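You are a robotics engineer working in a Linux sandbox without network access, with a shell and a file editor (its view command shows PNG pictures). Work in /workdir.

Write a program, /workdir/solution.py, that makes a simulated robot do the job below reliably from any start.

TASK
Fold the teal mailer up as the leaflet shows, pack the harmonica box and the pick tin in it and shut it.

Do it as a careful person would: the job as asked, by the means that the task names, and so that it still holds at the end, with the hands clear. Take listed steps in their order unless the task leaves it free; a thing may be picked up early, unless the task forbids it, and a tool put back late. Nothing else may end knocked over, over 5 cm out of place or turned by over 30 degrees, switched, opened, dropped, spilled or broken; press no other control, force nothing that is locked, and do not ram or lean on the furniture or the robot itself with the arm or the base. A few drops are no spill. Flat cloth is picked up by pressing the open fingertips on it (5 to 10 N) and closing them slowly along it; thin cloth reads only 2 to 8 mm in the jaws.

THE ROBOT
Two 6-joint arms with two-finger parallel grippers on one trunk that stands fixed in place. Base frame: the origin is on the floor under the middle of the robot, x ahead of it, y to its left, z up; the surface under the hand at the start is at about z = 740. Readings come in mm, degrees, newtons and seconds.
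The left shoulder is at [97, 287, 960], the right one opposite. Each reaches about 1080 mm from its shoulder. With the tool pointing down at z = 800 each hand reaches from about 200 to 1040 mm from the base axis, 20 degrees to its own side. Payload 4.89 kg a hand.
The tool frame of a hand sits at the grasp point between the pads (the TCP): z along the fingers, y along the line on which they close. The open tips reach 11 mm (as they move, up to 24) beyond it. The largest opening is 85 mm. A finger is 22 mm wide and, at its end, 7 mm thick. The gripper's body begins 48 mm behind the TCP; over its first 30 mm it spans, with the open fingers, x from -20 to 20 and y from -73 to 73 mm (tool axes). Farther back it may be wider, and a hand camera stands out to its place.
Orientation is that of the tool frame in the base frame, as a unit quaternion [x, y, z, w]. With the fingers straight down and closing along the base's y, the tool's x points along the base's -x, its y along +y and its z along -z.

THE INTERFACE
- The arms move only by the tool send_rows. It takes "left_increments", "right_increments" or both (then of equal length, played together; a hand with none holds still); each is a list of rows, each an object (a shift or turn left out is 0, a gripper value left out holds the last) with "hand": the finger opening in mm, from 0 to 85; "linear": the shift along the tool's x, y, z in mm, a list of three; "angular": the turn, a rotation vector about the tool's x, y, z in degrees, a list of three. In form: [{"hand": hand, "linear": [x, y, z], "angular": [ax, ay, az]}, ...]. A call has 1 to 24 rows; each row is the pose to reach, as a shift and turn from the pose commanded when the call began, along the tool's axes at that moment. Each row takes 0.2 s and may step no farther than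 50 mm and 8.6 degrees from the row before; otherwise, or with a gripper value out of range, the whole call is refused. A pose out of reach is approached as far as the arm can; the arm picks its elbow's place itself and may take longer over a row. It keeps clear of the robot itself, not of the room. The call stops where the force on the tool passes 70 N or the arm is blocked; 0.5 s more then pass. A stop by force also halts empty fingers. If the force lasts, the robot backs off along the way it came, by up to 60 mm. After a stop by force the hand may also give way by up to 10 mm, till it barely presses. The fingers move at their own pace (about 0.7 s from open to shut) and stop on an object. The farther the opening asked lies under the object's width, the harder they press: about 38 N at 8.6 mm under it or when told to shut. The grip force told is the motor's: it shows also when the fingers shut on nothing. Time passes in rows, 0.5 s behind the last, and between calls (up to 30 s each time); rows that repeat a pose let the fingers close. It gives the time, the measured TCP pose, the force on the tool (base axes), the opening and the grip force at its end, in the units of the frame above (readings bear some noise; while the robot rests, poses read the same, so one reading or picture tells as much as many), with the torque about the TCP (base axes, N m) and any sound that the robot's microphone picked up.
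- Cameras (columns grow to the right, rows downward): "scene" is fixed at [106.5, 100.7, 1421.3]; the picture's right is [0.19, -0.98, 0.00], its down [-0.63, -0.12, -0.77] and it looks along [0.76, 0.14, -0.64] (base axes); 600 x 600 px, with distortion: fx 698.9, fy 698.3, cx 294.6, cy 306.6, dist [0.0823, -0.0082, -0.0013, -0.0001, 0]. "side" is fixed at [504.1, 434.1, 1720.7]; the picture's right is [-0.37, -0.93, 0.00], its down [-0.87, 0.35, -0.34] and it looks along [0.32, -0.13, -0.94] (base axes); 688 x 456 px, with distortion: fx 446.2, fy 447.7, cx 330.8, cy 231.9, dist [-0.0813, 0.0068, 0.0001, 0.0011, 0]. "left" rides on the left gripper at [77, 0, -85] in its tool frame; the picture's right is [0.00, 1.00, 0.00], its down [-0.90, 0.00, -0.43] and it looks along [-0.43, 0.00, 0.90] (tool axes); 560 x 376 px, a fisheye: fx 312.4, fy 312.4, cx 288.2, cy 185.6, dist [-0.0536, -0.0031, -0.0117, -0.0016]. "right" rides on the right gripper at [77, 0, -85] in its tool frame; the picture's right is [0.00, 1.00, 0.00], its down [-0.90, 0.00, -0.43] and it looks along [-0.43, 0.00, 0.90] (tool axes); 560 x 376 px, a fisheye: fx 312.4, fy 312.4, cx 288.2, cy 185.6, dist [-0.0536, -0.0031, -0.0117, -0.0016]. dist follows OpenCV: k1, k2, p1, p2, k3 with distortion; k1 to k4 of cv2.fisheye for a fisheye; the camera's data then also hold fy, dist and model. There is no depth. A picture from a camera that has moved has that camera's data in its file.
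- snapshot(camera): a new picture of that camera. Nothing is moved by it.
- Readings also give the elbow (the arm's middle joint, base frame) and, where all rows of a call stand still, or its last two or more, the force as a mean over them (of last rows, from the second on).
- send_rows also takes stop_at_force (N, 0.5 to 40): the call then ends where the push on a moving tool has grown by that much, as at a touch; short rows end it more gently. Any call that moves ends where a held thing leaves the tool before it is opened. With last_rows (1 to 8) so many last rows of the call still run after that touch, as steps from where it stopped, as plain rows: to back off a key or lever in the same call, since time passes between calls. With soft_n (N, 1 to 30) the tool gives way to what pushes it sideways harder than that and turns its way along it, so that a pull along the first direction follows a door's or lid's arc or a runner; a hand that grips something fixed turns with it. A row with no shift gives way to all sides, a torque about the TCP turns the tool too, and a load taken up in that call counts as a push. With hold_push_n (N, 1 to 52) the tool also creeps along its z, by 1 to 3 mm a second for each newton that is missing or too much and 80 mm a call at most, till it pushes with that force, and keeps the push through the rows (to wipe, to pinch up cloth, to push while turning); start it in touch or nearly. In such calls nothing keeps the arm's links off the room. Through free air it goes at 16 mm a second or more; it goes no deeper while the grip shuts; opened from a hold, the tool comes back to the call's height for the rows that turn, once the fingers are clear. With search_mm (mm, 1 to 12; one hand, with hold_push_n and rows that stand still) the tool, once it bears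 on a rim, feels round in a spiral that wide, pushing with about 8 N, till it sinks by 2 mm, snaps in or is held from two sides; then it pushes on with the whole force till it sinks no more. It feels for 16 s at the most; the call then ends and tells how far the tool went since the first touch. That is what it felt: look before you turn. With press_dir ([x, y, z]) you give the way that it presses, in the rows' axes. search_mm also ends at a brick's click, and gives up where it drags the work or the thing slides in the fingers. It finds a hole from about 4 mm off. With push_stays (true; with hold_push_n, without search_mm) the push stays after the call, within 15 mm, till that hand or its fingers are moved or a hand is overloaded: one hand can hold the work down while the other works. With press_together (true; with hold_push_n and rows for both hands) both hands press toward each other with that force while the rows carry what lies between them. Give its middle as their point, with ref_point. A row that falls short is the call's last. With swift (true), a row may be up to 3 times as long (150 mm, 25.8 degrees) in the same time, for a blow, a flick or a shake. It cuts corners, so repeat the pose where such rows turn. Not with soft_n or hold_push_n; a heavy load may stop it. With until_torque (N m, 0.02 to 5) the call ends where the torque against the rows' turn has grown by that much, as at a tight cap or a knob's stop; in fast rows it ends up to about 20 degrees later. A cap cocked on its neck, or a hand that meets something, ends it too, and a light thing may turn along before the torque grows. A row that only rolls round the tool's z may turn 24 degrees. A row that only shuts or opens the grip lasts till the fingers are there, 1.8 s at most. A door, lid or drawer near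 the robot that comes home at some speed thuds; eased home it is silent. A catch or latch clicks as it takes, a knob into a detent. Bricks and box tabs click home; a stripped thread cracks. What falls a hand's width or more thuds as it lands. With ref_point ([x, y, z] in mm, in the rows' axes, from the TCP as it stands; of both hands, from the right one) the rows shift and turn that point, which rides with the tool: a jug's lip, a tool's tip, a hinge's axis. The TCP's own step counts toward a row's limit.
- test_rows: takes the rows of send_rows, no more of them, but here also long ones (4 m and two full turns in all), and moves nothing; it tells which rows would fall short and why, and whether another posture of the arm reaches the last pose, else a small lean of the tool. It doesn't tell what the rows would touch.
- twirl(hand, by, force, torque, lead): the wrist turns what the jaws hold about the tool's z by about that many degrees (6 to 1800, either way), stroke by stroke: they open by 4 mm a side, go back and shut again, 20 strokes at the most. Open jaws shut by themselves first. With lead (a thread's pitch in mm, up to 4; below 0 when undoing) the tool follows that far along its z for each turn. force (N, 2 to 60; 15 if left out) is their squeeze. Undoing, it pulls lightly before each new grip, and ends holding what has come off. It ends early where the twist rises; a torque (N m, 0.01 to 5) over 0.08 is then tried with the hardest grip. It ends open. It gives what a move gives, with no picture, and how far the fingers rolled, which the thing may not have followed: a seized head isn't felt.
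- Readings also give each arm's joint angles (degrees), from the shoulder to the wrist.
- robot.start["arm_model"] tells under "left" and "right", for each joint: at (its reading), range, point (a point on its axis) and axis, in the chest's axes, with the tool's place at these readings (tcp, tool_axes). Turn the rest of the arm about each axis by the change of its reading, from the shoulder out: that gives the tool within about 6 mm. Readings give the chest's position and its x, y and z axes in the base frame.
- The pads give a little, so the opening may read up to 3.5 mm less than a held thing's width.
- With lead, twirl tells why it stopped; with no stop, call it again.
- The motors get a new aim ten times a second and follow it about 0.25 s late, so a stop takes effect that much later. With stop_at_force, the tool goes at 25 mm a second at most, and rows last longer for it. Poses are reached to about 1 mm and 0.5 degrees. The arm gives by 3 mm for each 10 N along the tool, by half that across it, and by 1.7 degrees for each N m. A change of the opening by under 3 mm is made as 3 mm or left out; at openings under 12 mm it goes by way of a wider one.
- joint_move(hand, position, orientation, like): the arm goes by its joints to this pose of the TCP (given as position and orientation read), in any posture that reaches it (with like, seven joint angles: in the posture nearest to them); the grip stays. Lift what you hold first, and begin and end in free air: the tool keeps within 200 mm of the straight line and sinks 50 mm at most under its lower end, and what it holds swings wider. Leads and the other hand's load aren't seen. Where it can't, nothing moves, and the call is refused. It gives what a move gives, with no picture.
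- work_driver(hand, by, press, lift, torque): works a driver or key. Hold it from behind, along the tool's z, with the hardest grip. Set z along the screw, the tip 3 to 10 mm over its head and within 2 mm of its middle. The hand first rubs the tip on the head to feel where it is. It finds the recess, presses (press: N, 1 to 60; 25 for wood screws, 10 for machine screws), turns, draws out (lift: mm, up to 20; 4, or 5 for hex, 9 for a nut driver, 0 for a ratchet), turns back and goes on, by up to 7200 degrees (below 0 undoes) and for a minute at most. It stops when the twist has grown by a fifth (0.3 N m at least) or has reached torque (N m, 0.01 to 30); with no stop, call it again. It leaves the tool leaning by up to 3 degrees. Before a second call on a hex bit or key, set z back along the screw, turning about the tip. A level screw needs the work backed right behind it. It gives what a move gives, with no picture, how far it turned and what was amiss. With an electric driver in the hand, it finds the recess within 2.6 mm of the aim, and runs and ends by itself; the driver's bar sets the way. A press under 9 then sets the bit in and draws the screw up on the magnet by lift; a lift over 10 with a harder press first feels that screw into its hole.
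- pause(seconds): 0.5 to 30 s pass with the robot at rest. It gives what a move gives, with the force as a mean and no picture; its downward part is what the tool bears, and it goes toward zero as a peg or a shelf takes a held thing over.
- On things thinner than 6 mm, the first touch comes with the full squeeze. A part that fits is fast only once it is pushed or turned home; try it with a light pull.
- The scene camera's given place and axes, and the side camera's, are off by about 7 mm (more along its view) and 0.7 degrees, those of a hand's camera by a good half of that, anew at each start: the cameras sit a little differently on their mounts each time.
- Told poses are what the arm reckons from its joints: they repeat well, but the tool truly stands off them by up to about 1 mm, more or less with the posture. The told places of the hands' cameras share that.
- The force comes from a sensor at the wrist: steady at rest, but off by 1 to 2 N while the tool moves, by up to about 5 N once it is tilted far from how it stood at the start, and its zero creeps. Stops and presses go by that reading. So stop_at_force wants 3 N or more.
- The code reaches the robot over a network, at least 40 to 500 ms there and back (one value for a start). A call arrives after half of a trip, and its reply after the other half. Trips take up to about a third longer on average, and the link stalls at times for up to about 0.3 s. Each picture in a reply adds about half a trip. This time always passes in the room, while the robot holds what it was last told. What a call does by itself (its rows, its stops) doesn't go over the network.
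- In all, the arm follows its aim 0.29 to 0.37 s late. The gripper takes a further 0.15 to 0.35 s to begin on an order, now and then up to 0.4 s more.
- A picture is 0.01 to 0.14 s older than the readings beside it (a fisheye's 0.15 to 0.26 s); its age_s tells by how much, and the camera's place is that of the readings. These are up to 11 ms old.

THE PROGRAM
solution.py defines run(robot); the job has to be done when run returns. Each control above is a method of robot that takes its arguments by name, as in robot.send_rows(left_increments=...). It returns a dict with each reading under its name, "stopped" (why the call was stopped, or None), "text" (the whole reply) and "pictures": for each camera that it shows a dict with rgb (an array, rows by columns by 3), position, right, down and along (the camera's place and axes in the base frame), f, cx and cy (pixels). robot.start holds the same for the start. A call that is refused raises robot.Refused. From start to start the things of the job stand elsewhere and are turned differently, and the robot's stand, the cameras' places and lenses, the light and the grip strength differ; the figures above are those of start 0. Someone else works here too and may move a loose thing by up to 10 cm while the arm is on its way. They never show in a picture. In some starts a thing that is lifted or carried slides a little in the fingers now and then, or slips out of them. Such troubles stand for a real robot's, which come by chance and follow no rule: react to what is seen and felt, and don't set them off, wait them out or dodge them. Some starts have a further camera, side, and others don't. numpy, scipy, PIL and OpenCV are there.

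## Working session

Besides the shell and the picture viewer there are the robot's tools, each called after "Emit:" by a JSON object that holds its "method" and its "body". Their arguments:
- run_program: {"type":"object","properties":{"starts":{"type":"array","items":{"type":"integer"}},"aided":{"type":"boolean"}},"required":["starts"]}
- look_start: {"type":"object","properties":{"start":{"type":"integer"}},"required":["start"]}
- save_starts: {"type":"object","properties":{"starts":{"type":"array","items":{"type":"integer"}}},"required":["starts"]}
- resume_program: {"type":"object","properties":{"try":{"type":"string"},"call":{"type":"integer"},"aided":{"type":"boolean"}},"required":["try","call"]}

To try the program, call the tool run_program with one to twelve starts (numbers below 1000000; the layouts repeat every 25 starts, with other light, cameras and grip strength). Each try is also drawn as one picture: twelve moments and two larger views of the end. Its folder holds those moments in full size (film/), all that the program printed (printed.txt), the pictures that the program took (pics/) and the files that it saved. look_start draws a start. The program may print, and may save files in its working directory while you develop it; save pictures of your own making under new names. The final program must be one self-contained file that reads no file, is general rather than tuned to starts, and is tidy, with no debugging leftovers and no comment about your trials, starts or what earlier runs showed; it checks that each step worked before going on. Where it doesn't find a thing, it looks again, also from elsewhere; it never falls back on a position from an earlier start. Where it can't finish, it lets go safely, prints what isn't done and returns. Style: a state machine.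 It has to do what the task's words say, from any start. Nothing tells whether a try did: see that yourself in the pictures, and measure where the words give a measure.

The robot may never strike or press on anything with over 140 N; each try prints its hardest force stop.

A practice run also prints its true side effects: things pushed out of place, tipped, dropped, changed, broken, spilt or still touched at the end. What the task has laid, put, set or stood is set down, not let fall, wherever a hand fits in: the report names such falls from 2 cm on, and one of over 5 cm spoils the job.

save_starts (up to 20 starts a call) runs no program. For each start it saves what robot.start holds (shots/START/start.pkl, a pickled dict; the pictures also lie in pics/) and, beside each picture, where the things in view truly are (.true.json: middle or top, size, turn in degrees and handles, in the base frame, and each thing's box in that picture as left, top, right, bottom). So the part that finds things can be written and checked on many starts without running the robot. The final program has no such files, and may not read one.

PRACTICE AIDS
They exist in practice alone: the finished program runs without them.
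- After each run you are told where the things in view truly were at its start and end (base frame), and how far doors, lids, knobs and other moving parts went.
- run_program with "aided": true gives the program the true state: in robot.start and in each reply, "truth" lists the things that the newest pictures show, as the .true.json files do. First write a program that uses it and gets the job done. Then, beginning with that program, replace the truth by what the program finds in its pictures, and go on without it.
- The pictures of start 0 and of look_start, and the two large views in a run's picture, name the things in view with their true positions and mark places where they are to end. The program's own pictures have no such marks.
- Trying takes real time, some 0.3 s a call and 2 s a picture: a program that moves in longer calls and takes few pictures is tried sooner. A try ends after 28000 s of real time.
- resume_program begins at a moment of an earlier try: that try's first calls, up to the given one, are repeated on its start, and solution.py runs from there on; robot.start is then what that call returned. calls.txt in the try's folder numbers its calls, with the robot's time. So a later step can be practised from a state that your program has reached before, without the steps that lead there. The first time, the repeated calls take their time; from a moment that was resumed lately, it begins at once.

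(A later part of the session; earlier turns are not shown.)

Emit:
{"method": "run_program", "body": {"starts": [2,13,17,21], "aided": true}}

```text
start 2: the program ran to its end; ended at 213 s after 136 calls; force stops 0; side effects: none; picture: runs/025_start2/film.png
truly, at the start (base frame, mm): teal mailer middle [767.0, 331.0, 741.0], turned -128.0 degrees; harmonica box middle [1040.0, 521.0, 750.0], turned 9.0 degrees; teal mailer inside top [770.0, 329.0, 743.0], turned -128.0 degrees; pick tin middle [592.0, 90.0, 748.0], turned 23.0 degrees; yellow patch plug middle [654.0, -68.0, 747.0], turned -43.0 degrees; yellow patch plug middle [682.0, -96.0, 747.0], turned -43.0 degrees; yellow patch lead middle [581.0, -169.0, 743.0]; blue patch plug middle [710.0, -124.0, 747.0], turned -43.0 degrees; teal mailer right inner wall middle [655.0, 189.0, 741.0], turned to -0.0 degrees (shut 90.0, open 0.0); blue patch plug middle [739.0, -152.0, 747.0], turned -43.0 degrees; blue patch lead middle [637.0, -225.0, 743.0]; teal mailer right wall top middle [676.0, 215.0, 741.0], turned to -0.0 degrees (shut 90.0, open 0.0); purple patch plug middle [767.0, -181.0, 747.0], turned -43.0 degrees; teal mailer right outer wall middle [697.0, 242.0, 741.0], turned to -0.0 degrees (shut 90.0, open 0.0); teal mailer right front ear middle [647.0, 299.0, 741.0], turned to -0.0 degrees (shut 90.0, open 0.0); teal mailer right back ear middle [764.0, 207.0, 741.0], turned to 0.0 degrees (shut 90.0, open 0.0)
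truly, at the end (base frame, mm): teal mailer middle [611.0, 119.0, 741.0], turned -92.0 degrees; harmonica box middle [1040.0, 521.0, 750.0], turned 9.0 degrees; teal mailer inside top [615.0, 119.0, 743.0], turned -92.0 degrees; pick tin middle [475.0, -79.0, 748.0], turned 70.0 degrees; teal mailer tuck flap middle [628.0, 119.0, 913.0], turned to -1.0 degrees (shut 90.0, open 0.0); teal mailer left lid wing middle [650.0, 212.0, 844.0], turned to -0.2 degrees (shut 90.0, open 0.0); teal mailer right lid wing middle [646.0, 24.0, 844.0], turned to -1.3 degrees (shut 90.0, open 0.0); teal mailer left inner wall middle [613.0, 215.0, 812.0], turned to 41.9 degrees (shut 90.0, open 0.0); teal mailer lid middle [648.0, 118.0, 845.0], turned to 19.4 degrees (shut 90.0, open 0.0); teal mailer right wall top middle [609.0, 39.0, 803.0], turned to 81.7 degrees (shut 90.0, open 0.0); teal mailer left wall top middle [614.0, 241.0, 792.0], turned to 53.8 degrees (shut 90.0, open 0.0); teal mailer left front ear middle [586.0, 200.0, 771.0], turned to 87.7 degrees (shut 90.0, open 0.0); teal mailer right front ear middle [581.0, 40.0, 771.0], turned to 89.3 degrees (shut 90.0, open 0.0); teal mailer right inner wall middle [609.0, 43.0, 774.0], turned to 97.5 degrees (shut 90.0, open 0.0); teal mailer right outer wall middle [608.0, 35.0, 772.0], turned to 89.6 degrees (shut 90.0, open 0.0); teal mailer left back ear middle [641.0, 201.0, 771.0], turned to 82.8 degrees (shut 90.0, open 0.0)
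truly, parts that move: teal mailer right inner wall turns from 90 (shut) to 0 (open) degrees: -0 at the start, -0 to 109.8 on the way, 97.5 at the end; teal mailer right wall top turns from 90 (shut) to 0 (open) degrees: -0 at the start, -0 to 99.9 on the way, 81.7 at the end; teal mailer right outer wall turns from 90 (shut) to 0 (open) degrees: -0 at the start, -0 to 90.4 on the way, 89.6 at the end; teal mailer right front ear turns from 90 (shut) to 0 (open) degrees: -0 at the start, -0 to 90.2 on the way, 89.3 at the end; teal mailer right back ear turns from 90 (shut) to 0 (open) degrees: 0 at the start, 0 to 90 on the way, 89.3 at the end; teal mailer back wall turns from 90 (shut) to 0 (open) degrees: -0 at the start, -0 to 88.3 on the way, 86.7 at the end; teal mailer left back ear turns from 90 (shut) to 0 (open) degrees: 0 at the start, 0 to 90.1 on the way, 82.8 at the end; teal mailer lid turns from 90 (shut) to 0 (open) degrees: -0 at the start, -0.4 to 19.8 on the way, 19.4 at the end
roll side: the doubled wall reads 18.7 mm
roll side: the doubled wall reads 18.0 mm
Not done: folding the mailer, packing the pick tin, packing the harmonica box, shutting the lid
t=213 f=87 b=87 l=19 t=-1 lfe=88 lbe=83 lw=-0 lo=89 lt=54 li=42 rfe=89 rbe=89 rw=-1 ro=90 rt=82 ri=98

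start 13: the program crashed; ended at 566 s after 277 calls; force stops 0; side effects: none; picture: runs/025_start13/film.png
truly, at the start (base frame, mm): teal mailer middle [740.0, 275.0, 741.0], turned 97.0 degrees; harmonica box middle [997.0, 579.0, 750.0], turned 18.0 degrees; teal mailer inside top [736.0, 275.0, 743.0], turned 97.0 degrees; pick tin middle [571.0, 52.0, 748.0], turned -13.0 degrees; yellow patch plug middle [654.0, -68.0, 747.0], turned -43.0 degrees; yellow patch plug middle [682.0, -96.0, 747.0], turned -43.0 degrees; yellow patch lead middle [581.0, -169.0, 743.0]; blue patch plug middle [710.0, -124.0, 747.0], turned -43.0 degrees; teal mailer right lid wing middle [581.0, 351.0, 741.0], turned to 0.0 degrees (shut 90.0, open 0.0); blue patch plug middle [739.0, -152.0, 747.0], turned -43.0 degrees; blue patch lead middle [637.0, -225.0, 743.0]; teal mailer right back ear middle [655.0, 365.0, 741.0], turned to 0.0 degrees (shut 90.0, open 0.0); teal mailer tuck flap middle [521.0, 249.0, 741.0], turned to -0.0 degrees (shut 90.0, open 0.0); purple patch plug middle [767.0, -181.0, 747.0], turned -43.0 degrees; teal mailer lid middle [591.0, 257.0, 741.0], turned to -0.0 degrees (shut 90.0, open 0.0); teal mailer left lid wing middle [603.0, 164.0, 741.0], turned to 0.0 degrees (shut 90.0, open 0.0)
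truly, at the end (base frame, mm): teal mailer middle [608.0, 125.0, 741.0], turned -83.0 degrees; harmonica box middle [601.0, 124.0, 770.0], turned -84.0 degrees; teal mailer inside top [612.0, 125.0, 743.0], turned -83.0 degrees; pick tin middle [607.0, 119.0, 751.0], turned 97.0 degrees; teal mailer left wall top middle [597.0, 204.0, 802.0], turned to 94.7 degrees (shut 90.0, open 0.0); teal mailer right wall top middle [618.0, 45.0, 803.0], turned to 81.6 degrees (shut 90.0, open 0.0); teal mailer left back ear middle [622.0, 207.0, 770.0], turned to 89.4 degrees (shut 90.0, open 0.0); teal mailer left lid wing middle [601.0, 191.0, 779.0], turned to 103.2 degrees (shut 90.0, open 0.0); teal mailer left outer wall middle [597.0, 207.0, 772.0], turned to 89.6 degrees (shut 90.0, open 0.0); teal mailer left inner wall middle [598.0, 200.0, 772.0], turned to 84.7 degrees (shut 90.0, open 0.0); teal mailer right outer wall middle [619.0, 42.0, 772.0], turned to 89.6 degrees (shut 90.0, open 0.0); teal mailer right lid wing middle [619.0, 58.0, 779.0], turned to 101.4 degrees (shut 90.0, open 0.0); teal mailer right inner wall middle [618.0, 49.0, 774.0], turned to 97.7 degrees (shut 90.0, open 0.0); teal mailer right back ear middle [643.0, 48.0, 770.0], turned to 89.4 degrees (shut 90.0, open 0.0); yellow patch plug middle [654.0, -68.0, 747.0], turned -43.0 degrees; teal mailer lid middle [608.0, 125.0, 801.0], turned to 91.5 degrees (shut 90.0, open 0.0)
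truly, parts that move: teal mailer right lid wing turns from 90 (shut) to 0 (open) degrees: 0 at the start, -1.3 to 172 on the way, 101.4 at the end; teal mailer right back ear turns from 90 (shut) to 0 (open) degrees: 0 at the start, 0 to 90 on the way, 89.4 at the end; teal mailer tuck flap turns from 90 (shut) to 0 (open) degrees: -0 at the start, -3.1 to 114.2 on the way, 88.1 at the end; teal mailer lid turns from 90 (shut) to 0 (open) degrees: -0 at the start, -26.7 to 91.5 on the way, 91.5 at the end; teal mailer left lid wing turns from 90 (shut) to 0 (open) degrees: 0 at the start, -0.8 to 172 on the way, 103.2 at the end; teal mailer back wall turns from 90 (shut) to 0 (open) degrees: -0 at the start, -0 to 91.3 on the way, 91.1 at the end; teal mailer left back ear turns from 90 (shut) to 0 (open) degrees: 0 at the start, 0 to 90.1 on the way, 89.4 at the end; teal mailer front wall turns from 90 (shut) to 0 (open) degrees: 0 at the start, -0.2 to 90.2 on the way, 89.3 at the end
roll side: the doubled wall reads 18.4 mm
shut lid: the lid has sprung open
The mailer is packed and shut.
Traceback (most recent call last):
  File "solution.py", line 1375, in run
    print('t=%.0f' % R.clock, ' '.join('%s=%.0f' % (_ab(k), R.truth['teal mailer ' + n]['now']) for k, n in _TN.items() if 'teal mailer ' + n in R.truth))
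          ~~~~~~~~~^~~~~~~~~
TypeError: must be real number, not NoneType

start 17: the program ran to its end; ended at 217 s after 121 calls; force stops 0; side effects: none; picture: runs/025_start17/film.png
truly, at the start (base frame, mm): teal mailer middle [777.0, 398.0, 741.0], turned -167.0 degrees; harmonica box middle [1035.0, 610.0, 750.0], turned 70.0 degrees; teal mailer inside top [778.0, 394.0, 743.0], turned -167.0 degrees; pick tin middle [552.0, 113.0, 748.0], turned -86.0 degrees; yellow patch plug middle [654.0, 3.0, 747.0], turned -43.0 degrees; yellow patch lead middle [581.0, -98.0, 743.0]; teal mailer right inner wall middle [601.0, 357.0, 741.0], turned to -0.0 degrees (shut 90.0, open 0.0); yellow patch plug middle [682.0, -25.0, 747.0], turned -43.0 degrees; teal mailer right front ear middle [663.0, 448.0, 741.0], turned to -0.0 degrees (shut 90.0, open 0.0); blue patch plug middle [710.0, -53.0, 747.0], turned -43.0 degrees; teal mailer right wall top middle [633.0, 365.0, 741.0], turned to -0.0 degrees (shut 90.0, open 0.0); blue patch lead middle [637.0, -155.0, 743.0]; blue patch plug middle [739.0, -82.0, 747.0], turned -43.0 degrees; teal mailer right outer wall middle [666.0, 372.0, 741.0], turned to -0.0 degrees (shut 90.0, open 0.0); purple patch plug middle [767.0, -110.0, 747.0], turned -43.0 degrees; purple patch lead middle [694.0, -212.0, 743.0]
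truly, at the end (base frame, mm): teal mailer middle [575.0, 235.0, 741.0], turned -91.0 degrees; harmonica box middle [1035.0, 610.0, 750.0], turned 70.0 degrees; teal mailer inside top [579.0, 235.0, 743.0], turned -91.0 degrees; pick tin middle [440.0, -43.0, 748.0], turned 70.0 degrees; teal mailer right inner wall middle [574.0, 142.0, 806.0], turned to 71.0 degrees (shut 90.0, open 0.0); teal mailer right wall top middle [574.0, 114.0, 793.0], turned to 38.5 degrees (shut 90.0, open 0.0); teal mailer right front ear middle [527.0, 152.0, 776.0], turned to 78.4 degrees (shut 90.0, open 0.0); teal mailer left front ear middle [513.0, 335.0, 765.0], turned to 0.1 degrees (shut 90.0, open 0.0); teal mailer right outer wall middle [574.0, 133.0, 766.0], turned to 51.8 degrees (shut 90.0, open 0.0); teal mailer right back ear middle [632.0, 146.0, 773.0], turned to 62.6 degrees (shut 90.0, open 0.0); teal mailer right lid wing middle [703.0, 140.0, 804.0], turned to 0.1 degrees (shut 90.0, open 0.0); teal mailer front wall middle [511.0, 236.0, 766.0], turned to 53.2 degrees (shut 90.0, open 0.0); teal mailer lid middle [705.0, 234.0, 804.0], turned to -0.4 degrees (shut 90.0, open 0.0); teal mailer back wall middle [645.0, 234.0, 760.0], turned to 36.8 degrees (shut 90.0, open 0.0); teal mailer left outer wall middle [576.0, 349.0, 742.0], turned to 0.7 degrees (shut 90.0, open 0.0); teal mailer tuck flap middle [761.0, 233.0, 846.0], turned to 0.0 degrees (shut 90.0, open 0.0)
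truly, parts that move: teal mailer right inner wall turns from 90 (shut) to 0 (open) degrees: -0 at the start, -0 to 119.3 on the way, 71 at the end; teal mailer right front ear turns from 90 (shut) to 0 (open) degrees: -0 at the start, -0 to 90.8 on the way, 78.4 at the end; teal mailer right wall top turns from 90 (shut) to 0 (open) degrees: -0 at the start, -0 to 73.6 on the way, 38.5 at the end; teal mailer right outer wall turns from 90 (shut) to 0 (open) degrees: -0 at the start, -0 to 90.5 on the way, 51.8 at the end; teal mailer back wall turns from 90 (shut) to 0 (open) degrees: -0 at the start, -0 to 57.1 on the way, 36.8 at the end; teal mailer right back ear turns from 90 (shut) to 0 (open) degrees: 0 at the start, 0 to 90.1 on the way, 62.6 at the end; teal mailer left back ear turns from 90 (shut) to 0 (open) degrees: 0 at the start, 0 to 0.1 on the way, 0.1 at the end; teal mailer lid turns from 90 (shut) to 0 (open) degrees: -0 at the start, -0.4 to 0.8 on the way, -0.4 at the end
press tab: the tab has not caught
roll side: the doubled wall reads 43.5 mm
roll side: the doubled wall reads 43.5 mm
Not done: folding the mailer, packing the pick tin, packing the harmonica box, shutting the lid
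t=217 f=53 b=37 l=-0 t=0 lfe=0 lbe=0 lw=0 lo=1 lt=0 li=0 rfe=78 rbe=63 rw=0 ro=52 rt=38 ri=71

start 21: the program ran to its end; ended at 228 s after 142 calls; force stops 0; side effects: none; picture: runs/025_start21/film.png
truly, at the start (base frame, mm): teal mailer middle [784.0, 333.0, 741.0], turned -107.0 degrees; harmonica box middle [1096.0, 529.0, 750.0], turned -146.0 degrees; teal mailer inside top [788.0, 332.0, 743.0], turned -107.0 degrees; pick tin middle [592.0, 83.0, 748.0], turned -152.0 degrees; yellow patch plug middle [689.0, -103.0, 747.0], turned -43.0 degrees; yellow patch plug middle [717.0, -131.0, 747.0], turned -43.0 degrees; yellow patch lead middle [616.0, -205.0, 743.0]; blue patch plug middle [746.0, -159.0, 747.0], turned -43.0 degrees; teal mailer right inner wall middle [731.0, 160.0, 741.0], turned to -0.0 degrees (shut 90.0, open 0.0); teal mailer left front ear middle [742.0, 450.0, 741.0], turned to -0.0 degrees (shut 90.0, open 0.0); teal mailer right wall top middle [741.0, 192.0, 741.0], turned to -0.0 degrees (shut 90.0, open 0.0); blue patch plug middle [774.0, -188.0, 747.0], turned -43.0 degrees; blue patch lead middle [673.0, -261.0, 743.0]; teal mailer right front ear middle [684.0, 260.0, 741.0], turned to -0.0 degrees (shut 90.0, open 0.0); teal mailer right outer wall middle [751.0, 224.0, 741.0], turned to -0.0 degrees (shut 90.0, open 0.0); teal mailer front wall middle [712.0, 355.0, 741.0], turned to 0.0 degrees (shut 90.0, open 0.0)
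truly, at the end (base frame, mm): teal mailer middle [640.0, 89.0, 741.0], turned -89.0 degrees; harmonica box middle [1096.0, 529.0, 750.0], turned -146.0 degrees; teal mailer inside top [644.0, 89.0, 743.0], turned -89.0 degrees; pick tin middle [510.0, -114.0, 748.0], turned -110.0 degrees; teal mailer tuck flap middle [659.0, 89.0, 913.0], turned to -1.2 degrees (shut 90.0, open 0.0); teal mailer left lid wing middle [677.0, 183.0, 844.0], turned to -0.7 degrees (shut 90.0, open 0.0); teal mailer right lid wing middle [679.0, -5.0, 844.0], turned to -1.3 degrees (shut 90.0, open 0.0); teal mailer lid middle [678.0, 89.0, 845.0], turned to 18.6 degrees (shut 90.0, open 0.0); teal mailer left inner wall middle [639.0, 184.0, 809.0], turned to 48.5 degrees (shut 90.0, open 0.0); teal mailer right wall top middle [641.0, 9.0, 803.0], turned to 83.2 degrees (shut 90.0, open 0.0); teal mailer left wall top middle [639.0, 211.0, 791.0], turned to 52.2 degrees (shut 90.0, open 0.0); teal mailer right front ear middle [614.0, 8.0, 771.0], turned to 89.3 degrees (shut 90.0, open 0.0); teal mailer left front ear middle [612.0, 169.0, 771.0], turned to 86.8 degrees (shut 90.0, open 0.0); teal mailer right inner wall middle [641.0, 12.0, 774.0], turned to 96.1 degrees (shut 90.0, open 0.0); teal mailer right outer wall middle [641.0, 5.0, 772.0], turned to 89.5 degrees (shut 90.0, open 0.0); teal mailer left back ear middle [667.0, 171.0, 771.0], turned to 84.3 degrees (shut 90.0, open 0.0)
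truly, parts that move: teal mailer right inner wall turns from 90 (shut) to 0 (open) degrees: -0 at the start, -0 to 110.1 on the way, 96.1 at the end; teal mailer left front ear turns from 90 (shut) to 0 (open) degrees: -0 at the start, -0 to 90 on the way, 86.8 at the end; teal mailer right wall top turns from 90 (shut) to 0 (open) degrees: -0 at the start, -0 to 98.5 on the way, 83.2 at the end; teal mailer right front ear turns from 90 (shut) to 0 (open) degrees: -0 at the start, -0 to 90.3 on the way, 89.3 at the end; teal mailer right outer wall turns from 90 (shut) to 0 (open) degrees: -0 at the start, -0 to 90.4 on the way, 89.5 at the end; teal mailer front wall turns from 90 (shut) to 0 (open) degrees: 0 at the start, -0.2 to 90.5 on the way, 87.2 at the end; teal mailer back wall turns from 90 (shut) to 0 (open) degrees: -0 at the start, -0 to 88.3 on the way, 86.8 at the end; teal mailer right back ear turns from 90 (shut) to 0 (open) degrees: 0 at the start, 0 to 90 on the way, 89.3 at the end
raise back: the back wall does not stay up
roll side: the doubled wall reads 18.2 mm
roll side: the doubled wall reads 15.4 mm
Not done: folding the mailer, packing the pick tin, packing the harmonica box, shutting the lid
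t=228 f=87 b=87 l=19 t=-1 lfe=87 lbe=84 lw=-1 lo=89 lt=52 li=48 rfe=89 rbe=89 rw=-1 ro=90 rt=83 ri=96
```

```bash
cd /workdir; cat dev/lg.py; cat dev/shim.py; python3 dev/lg.py 025_2 60:140
```

```text
"""lg.py RUN_START [from[:to]] [grep] : compact log; only angles that changed are shown"""
import sys,re,glob
d=glob.glob('/workdir/runs/%s_start%s'%tuple(sys.argv[1].split('_')))[0]
a,b=(sys.argv[2].split(':')+[''])[:2] if len(sys.argv)>2 else ('','')
a=int(a or 0); b=int(b or 9999); n=0; last={}; pat=sys.argv[3] if len(sys.argv)>3 else ''
for l in open(d+'/log.txt'):
    l=re.sub(r'(-?\d+)\.(?=[ \]])',r'\1',re.sub(r'\[ +','[',re.sub(' +',' ',l.rstrip()))).replace('-0 ','0 ').replace('-0]','0]')
    m=re.match(r'(\d+) t',l)
    if m:
        n=int(m.group(1))
        def f(k):
            name,v=k.group(1),int(k.group(2))
            if abs(last.get(name,0)-v)<=1: return ''
            last[name]=v; return k.group(0)
        l=re.sub(r' ([a-z]+)=(-?\d+)',f,l); l=re.sub(r'\w+:\d+>','',l)
    elif l.startswith('=='): n=int(l.split()[-1])
    l=l.replace('>check_mailer:97','').replace('>find_mailer:90','')
    if a<=n<=b and re.search(pat,l): print(l[:200])


# ===== dev shim =====
import pickle, sys, base64, traceback, time
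np.set_printoptions(precision=1, suppress=True, linewidth=200)
RESUME = None
STOP_AT = None
_TN = {'floor': 'xx', 'front': 'front wall', 'back': 'back wall', 'lid': 'lid', 'tuck': 'tuck flap'}
for _s in ('left', 'right'):
    _TN.update({_s + ' front ear': _s + ' front ear', _s + ' back ear': _s + ' back ear', _s + ' wing': _s + ' lid wing',
                _s + ' outer': _s + ' outer wall', _s + ' top': _s + ' wall top', _s + ' inner': _s + ' inner wall'})
def _ab(k): return ''.join(w[0] for w in k.split()) if ' ' in k else k[0]
def _log(*a): open('log.txt', 'a').write(' '.join(str(x) for x in a) + '\n')
class _Robot:
    def __init__(s, r):
        s.r = r; s.start = r.start; s.Refused = r.Refused; s.n = 0; s.truth = {}; s.fresh = {}; s.job = None; s.see(r.start); s.pics = []
    def see(s, r):
        t = r.get('truth')
        if isinstance(t, dict): t = t.get('things')
        if t: s.fresh = {x['name']: x for x in t}; s.truth.update(s.fresh)
        s.clock = r.get('clock')
    def where(s):
        fs = [f for f in traceback.extract_stack() if f.name in Job.__dict__ and f.name not in ('run', 'move', 'reach', 'look') and f.lineno < _SHIM_LINE and f.lineno > _JOB_LINE]
        return '>'.join('%s:%d' % (f.name, f.lineno - _JOB_LINE) for f in fs[-2:])
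    def line(s, r):
        B = s.job.box; R = B[:3, :3].T; m = s.truth.get('teal mailer'); t = ''
        if m: t = 'box%s y%.0f t%s ' % (apply(inverse(B), m['centre']).round(), wrap(m['yaw'] - yaw_of(B)), m['tilt'])
        ang = ' '.join('%s=%.0f' % (_ab(k), s.fresh['teal mailer ' + n]['now']) for k, n in _TN.items() if 'teal mailer ' + n in s.fresh and abs(s.fresh['teal mailer ' + n]['now']) > 2.5)
        _log('%d t%.0f %s %sL%s R%s w%.1f/%.1f %s %s %s' % (s.n, r['clock'], s.where(), t, (R @ r['left_force']).round(), (R @ r['right_force']).round(), r['left_opening'], r['right_opening'], ang, r.get('heard') or '', (r.get('stopped') or '')[:60]))
    def call(s, name, **kw):
        r = getattr(s.r, name)(**kw); s.n += 1; s.see(r)
        if name != 'snapshot': s.line(r)
        else: s.pics.append('%03d_%s' % (s.n, kw['camera']))
        return r
    def send_rows(s, **kw): return s.call('send_rows', **kw)
    def snapshot(s, **kw): return s.call('snapshot', **kw)
    def pause(s, **kw): return s.call('pause', **kw)
def _pack(j):
    return dict(mounts=dict(j.mounts), table=j.table, things=[dict(t.state) for t in (j.mailer, j.tin, j.harmonica)], aim=dict(j.arms.aim), holds=dict(j.arms.holds),
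                rest={k: v for k, v in j.__dict__.items() if k not in ('robot', 'arms', 'mounts', 'table', 'mailer', 'tin', 'harmonica') and not callable(v)})
def _wrap_state(name):
    f = getattr(Job, name)
    def g(j):
        R = j.robot; _log('== %s side %d call %d' % (name, j.side, R.n))
        pickle.dump((name, _pack(j)), open('state_%03d.pkl' % R.n, 'wb'))
        if STOP_AT == name or STOP_AT == (name, j.side): return None
        try: return f(j)
        except Setback as e: _log('!! SETBACK', e); raise
    g.__name__ = name; setattr(Job, name, g)
def _wrap_see():
    f, fi = Job.see_mailer, Job.see_item
    def g(j, views, folds=None, *a, **k):
        R = j.robot; before = dict(j.folds); t0 = time.process_time(); ok = f(j, views, folds, *a, **k); dt = time.process_time() - t0
        open('sees.pkl', 'ab').write(pickle.dumps((R.pics[-len(views):], 'mailer', before, folds, dict(j.folds), dict(j.mounts), dict(R.truth), R.where())))
        m = R.truth.get('teal mailer'); e = ''
        if m: e = 'err%s y%.1f' % (apply(inverse(j.box), m['centre'])[:2], wrap(m['yaw'] - j.folds['yaw']))
        _log('  see', R.where(), ok, '%.2f' % agreement(j.mailer, views), e, 'moved %.1f' % math.hypot(before['x'] - j.folds['x'], before['y'] - j.folds['y']),
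             ' '.join('%s=%.0f/%s' % (_ab(k), j.folds[k], round(R.truth.get('teal mailer ' + _TN[k], {}).get('now', -999))) for k in folds or ()), '%.1fs' % dt)
        return ok
    def gi(j, it, views, *a, **k):
        R = j.robot; before = dict(it.state); ok = fi(j, it, views, *a, **k); m = R.truth.get(it.name); e = ''
        open('sees.pkl', 'ab').write(pickle.dumps((R.pics[-len(views):], it.name, before, a, dict(it.state), dict(j.mounts), dict(R.truth), R.where())))
        if m: e = 'err%s y%.1f t%s' % (apply(inverse(it.pose()), m['centre']), wrap(m['yaw'] - it.state['yaw'], 180), m['tilt'])
        _log('  see', it.name, ok, ['%.2f' % agreement(it, [v]) for v in views], e)
        return ok
    Job.see_mailer, Job.see_item = g, gi
def run(robot):
    R = _Robot(robot); _wrap_see()
    for name in _STATES: _wrap_state(name)
    j = R.job = Job(R)
    if RESUME:
        R.n, (name, d) = RESUME[0], pickle.loads(base64.b64decode(RESUME[1]))
        j.mounts.update(d['mounts']); j.table = d['table']; j.arms.aim = d['aim']; j.arms.holds = d['holds']; j.__dict__.update(d['rest'])
        for t, s in zip((j.mailer, j.tin, j.harmonica), d['things']): t.state = s
        j.survey = getattr(j, name)
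    j.run()
    print('t=%.0f' % R.clock, ' '.join('%s=%.0f' % (_ab(k), R.truth['teal mailer ' + n]['now']) for k, n in _TN.items() if 'teal mailer ' + n in R.truth))
== roll_side side 1 call 62
63 t106 roll_side:389 box[1 0 1] y0 t0 L[-1 -2 3] R[1 1 1] w3.1/0.0 rbe=88 ro=89 rt=4 ri=3
64 t107 roll_side:390 box[1 0 1] y0 t0 L[-2 -1 2] R[2 2 1] w2.9/30.5 rbe=90 rt=12 ri=9
65 t110 roll_side:391 box[1 -1 1] y0 t0 L[-1 -2 3] R[1 0 4] w2.9/30.7 rt=100 ri=51
66 t111 roll_side:393 box[2 -1 1] y0 t0 L[1 -1 3] R[0 -2 0] w2.9/20.9 rbe=88 rt=89 ri=76
67 t112 roll_side:394 box[2 -1 2] y0 t0 L[1 -2 4] R[-1 -1 0] w3.1/14.9 rt=73 ri=99
68 t114 roll_side:395 box[1 -1 2] y0 t0 L[-2 -1 4] R[2 0 0] w2.9/9.1 rt=70 ri=110
69 t115 roll_side:398 box[1 -1 1] y0 t0 L[-1 -1 3] R[0 0 0] w2.9/19.7 rt=76 ri=103
70 t116 roll_side:399 box[1 -1 1] y0 t0 L[-1 -1 3] R[0 0 -1] w2.9/19.7
== press_tab side 1 call 70
71 t118 press_tab:405 box[2 -1 2] y0 t0 L[0 -2 4] R[0 0 0] w3.1/0.0 rt=78 ri=101
72 t120 press_tab:407 box[2 -1 2] y0 t0 L[2 0 4] R[-1 0 0] w3.1/0.0 rt=82 ri=98 click
73 t122 press_tab:410 box[2 -1 2] y0 t0 L[1 -1 4] R[-1 0 0] w3.1/0.0
 see press_tab:412>check_mailer:101 True 0.99 err[1.4 -2.7] y-0.3 moved 2.0 ro=88/90 0.3s
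== raise_back side 1 call 76
77 t126 hold_at:176 box[2 -2 2] y0 t0 L[2 0 6] R[0 0 0] w2.9/0.0
 see hold_at:177>check_mailer:101 True 0.99 err[0.3 0.2] y0.0 moved 2.5 b=37/37 0.3s
81 t131 raise_back:435 box[3 -1 2] y0 t0 L[3 2 4] R[-1 1 0] w2.9/0.0
82 t136 raise_back:436 box[3 -1 2] y0 t0 L[-1 0 2] R[-2 1 0] w2.9/0.0 b=87 l=8
83 t138 raise_back:436 box[3 -1 2] y0 t0 L[1 0 3] R[-2 1 1] w2.9/0.0
 see raise_back:439>check_mailer:101 True 0.99 err[1.4 -4.4] y-1.2 moved 3.5 b=92/87 l=2/8 t=6/0 0.4s
== change_hands side 1 call 86
87 t140 change_hands:447 box[3 -1 2] y0 t0 L[1 0 4] R[0 0 0] w2.9/0.0
88 t144 hold_at:176 box[2 -1 2] y0 t0 L[1 -1 3] R[-1 0 0] w2.9/0.0
 see hold_at:177>check_mailer:101 True 0.99 err[0.5 -3 ] y-1.0 moved 2.6 b=91/87 0.3s
92 t150 change_hands:450 box[2 -1 2] y0 t0 L[1 0 3] R[0 1 0] w2.9/24.7
93 t152 pinch_front:156 box[2 0 2] y0 t0 L[0 2 3] R[-1 -1 0] w2.9/3.1
94 t153 change_hands:452 box[1 0 2] y0 t0 L[0 -1 0] R[0 1 0] w24.7/2.9
95 t154 change_hands:453 box[1 0 2] y0 t0 L[0 0 0] R[0 1 0] w24.7/2.9
 see change_hands:454>check_mailer:101 True 0.99 err[0.3 0.7] y0.6 moved 0.7 0.2s
== fold_ears side -1 call 98
99 t159 fold_ears:348 box[1 0 2] y0 t0 L[0 -2 0] R[-1 1 1] w0.0/2.9
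100 t164 fold_ears:351 box[1 0 2] y0 t0 L[1 -1 0] R[0 1 0] w0.0/2.9
101 t169 fold_ears:351 box[1 0 2] y0 t0 L[1 -2 0] R[-1 1 0] w0.0/2.9 lbe=83
 see fold_ears:355>check_mailer:101 True 0.98 err[0.8 -0.1] y0.2 moved 0.5 lfe=86/0 lbe=86/83 0.2s
== raise_side side -1 call 104
105 t171 raise_side:373 box[1 0 2] y0 t0 L[1 -1 0] R[-1 1 0] w0.0/2.9 lfe=88
106 t174 raise_side:374 box[1 0 2] y0 t0 L[0 -1 0] R[0 1 1] w0.0/2.9 lbe=89 lo=87 lt=6 li=5
107 t175 raise_side:377 box[1 0 2] y0 t0 L[0 -1 0] R[0 1 1] w0.0/2.9
 see raise_side:379>check_mailer:101 True 0.97 err[0.7 -1 ] y0.8 moved 1.5 lo=89/87 lt=8/6 0.4s
== roll_side side -1 call 110
111 t177 roll_side:389 box[1 0 2] y0 t1 L[0 -1 0] R[0 1 0] w0.0/2.9 lt=4 li=3
112 t179 roll_side:390 box[1 0 2] y0 t1 L[-1 -1 0] R[1 1 0] w30.0/2.9 lfe=90 lo=90 lt=10 li=7
113 t181 roll_side:391 box[4 2 2] y-2 t1 L[-14 -3 33] R[5 2 0] w30.5/3.1 lt=99 li=51
114 t183 roll_side:393 box[4 1 2] y-2 t1 L[3 -3 30] R[4 1 1] w20.4/3.1 lt=96 li=66
115 t184 roll_side:394 box[3 1 2] y-2 t1 L[11 -1 28] R[-2 1 2] w18.7/3.1
116 t185 roll_side:395 box[3 1 2] y-2 t1 L[11 -1 28] R[-3 1 1] w18.7/3.1
!! SETBACK the doubled wall reads 18.7 mm
117 t186 let_go:188 box[3 2 2] y-2 t1 L[3 -4 28] R[-1 3 2] w39.1/3.1 lt=92 li=59
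118 t188 let_go:195 box[1 0 2] y0 t0 L[0 -1 -1] R[0 1 1] w38.9/2.9 lfe=88
== review_side side -1 call 118
119 t192 review_side:423 box[1 0 2] y0 t0 L[0 -1 0] R[-1 2 0] w0.0/2.9 lt=54 li=36
 see review_side:424>check_mailer:101 True 0.97 err[0.8 -1.2] y-0.3 moved 1.7 lfe=88/88 lbe=0/89 lo=57/89 lt=1/54 li=87/36 0.7s
== raise_side side -1 call 122
123 t197 raise_side:367 box[1 0 2] y0 t0 L[0 -2 0] R[0 1 0] w0.0/2.9 lo=87
 see raise_side:379>check_mailer:101 True 0.96 err[0.7 -1.3] y0.4 moved 1.8 lo=93/87 lt=-1/54 0.3s
== roll_side side -1 call 126
127 t199 roll_side:389 box[1 0 2] y0 t0 L[0 -1 -1] R[0 1 0] w0.0/2.9 lo=85
128 t201 roll_side:390 box[1 0 2] y0 t0 L[0 0 -1] R[0 1 0] w30.0/2.9 lbe=87 lo=73
129 t203 roll_side:391 box[4 2 3] y-2 t2 L[-12 -4 30] R[4 2 3] w30.0/3.1 lbe=89 lo=89 lt=90 li=64
130 t204 roll_side:393 box[4 2 3] y-2 t2 L[5 -3 26] R[3 1 3] w20.4/3.1 li=75
131 t206 roll_side:394 box[2 1 3] y-2 t2 L[9 -2 25] R[-2 2 4] w18.5/3.6 lt=88 li=77
132 t206 roll_side:395 box[2 1 3] y-2 t2 L[9 -2 25] R[-2 2 3] w18.0/3.6
!! SETBACK the doubled wall reads 18.0 mm
133 t208 let_go:188 box[2 2 3] y-2 t2 L[2 -5 27] R[-1 3 3] w38.4/3.1 li=67
134 t209 let_go:188 box[2 2 13] y-3 t15 L[0 -3 15] R[-1 4 2] w37.9/23.3 f=86 li=75
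135 t211 let_go:195 box[5 5 1] y-11 t0 L[0 -1 -1] R[-1 2 0] w37.9/22.8 l=20 lbe=83
136 t213 let_go:195 box[8 8 1] y-9 t0 L[0 0 -1] R[-1 1 0] w37.9/22.8 lt=54 li=42
```

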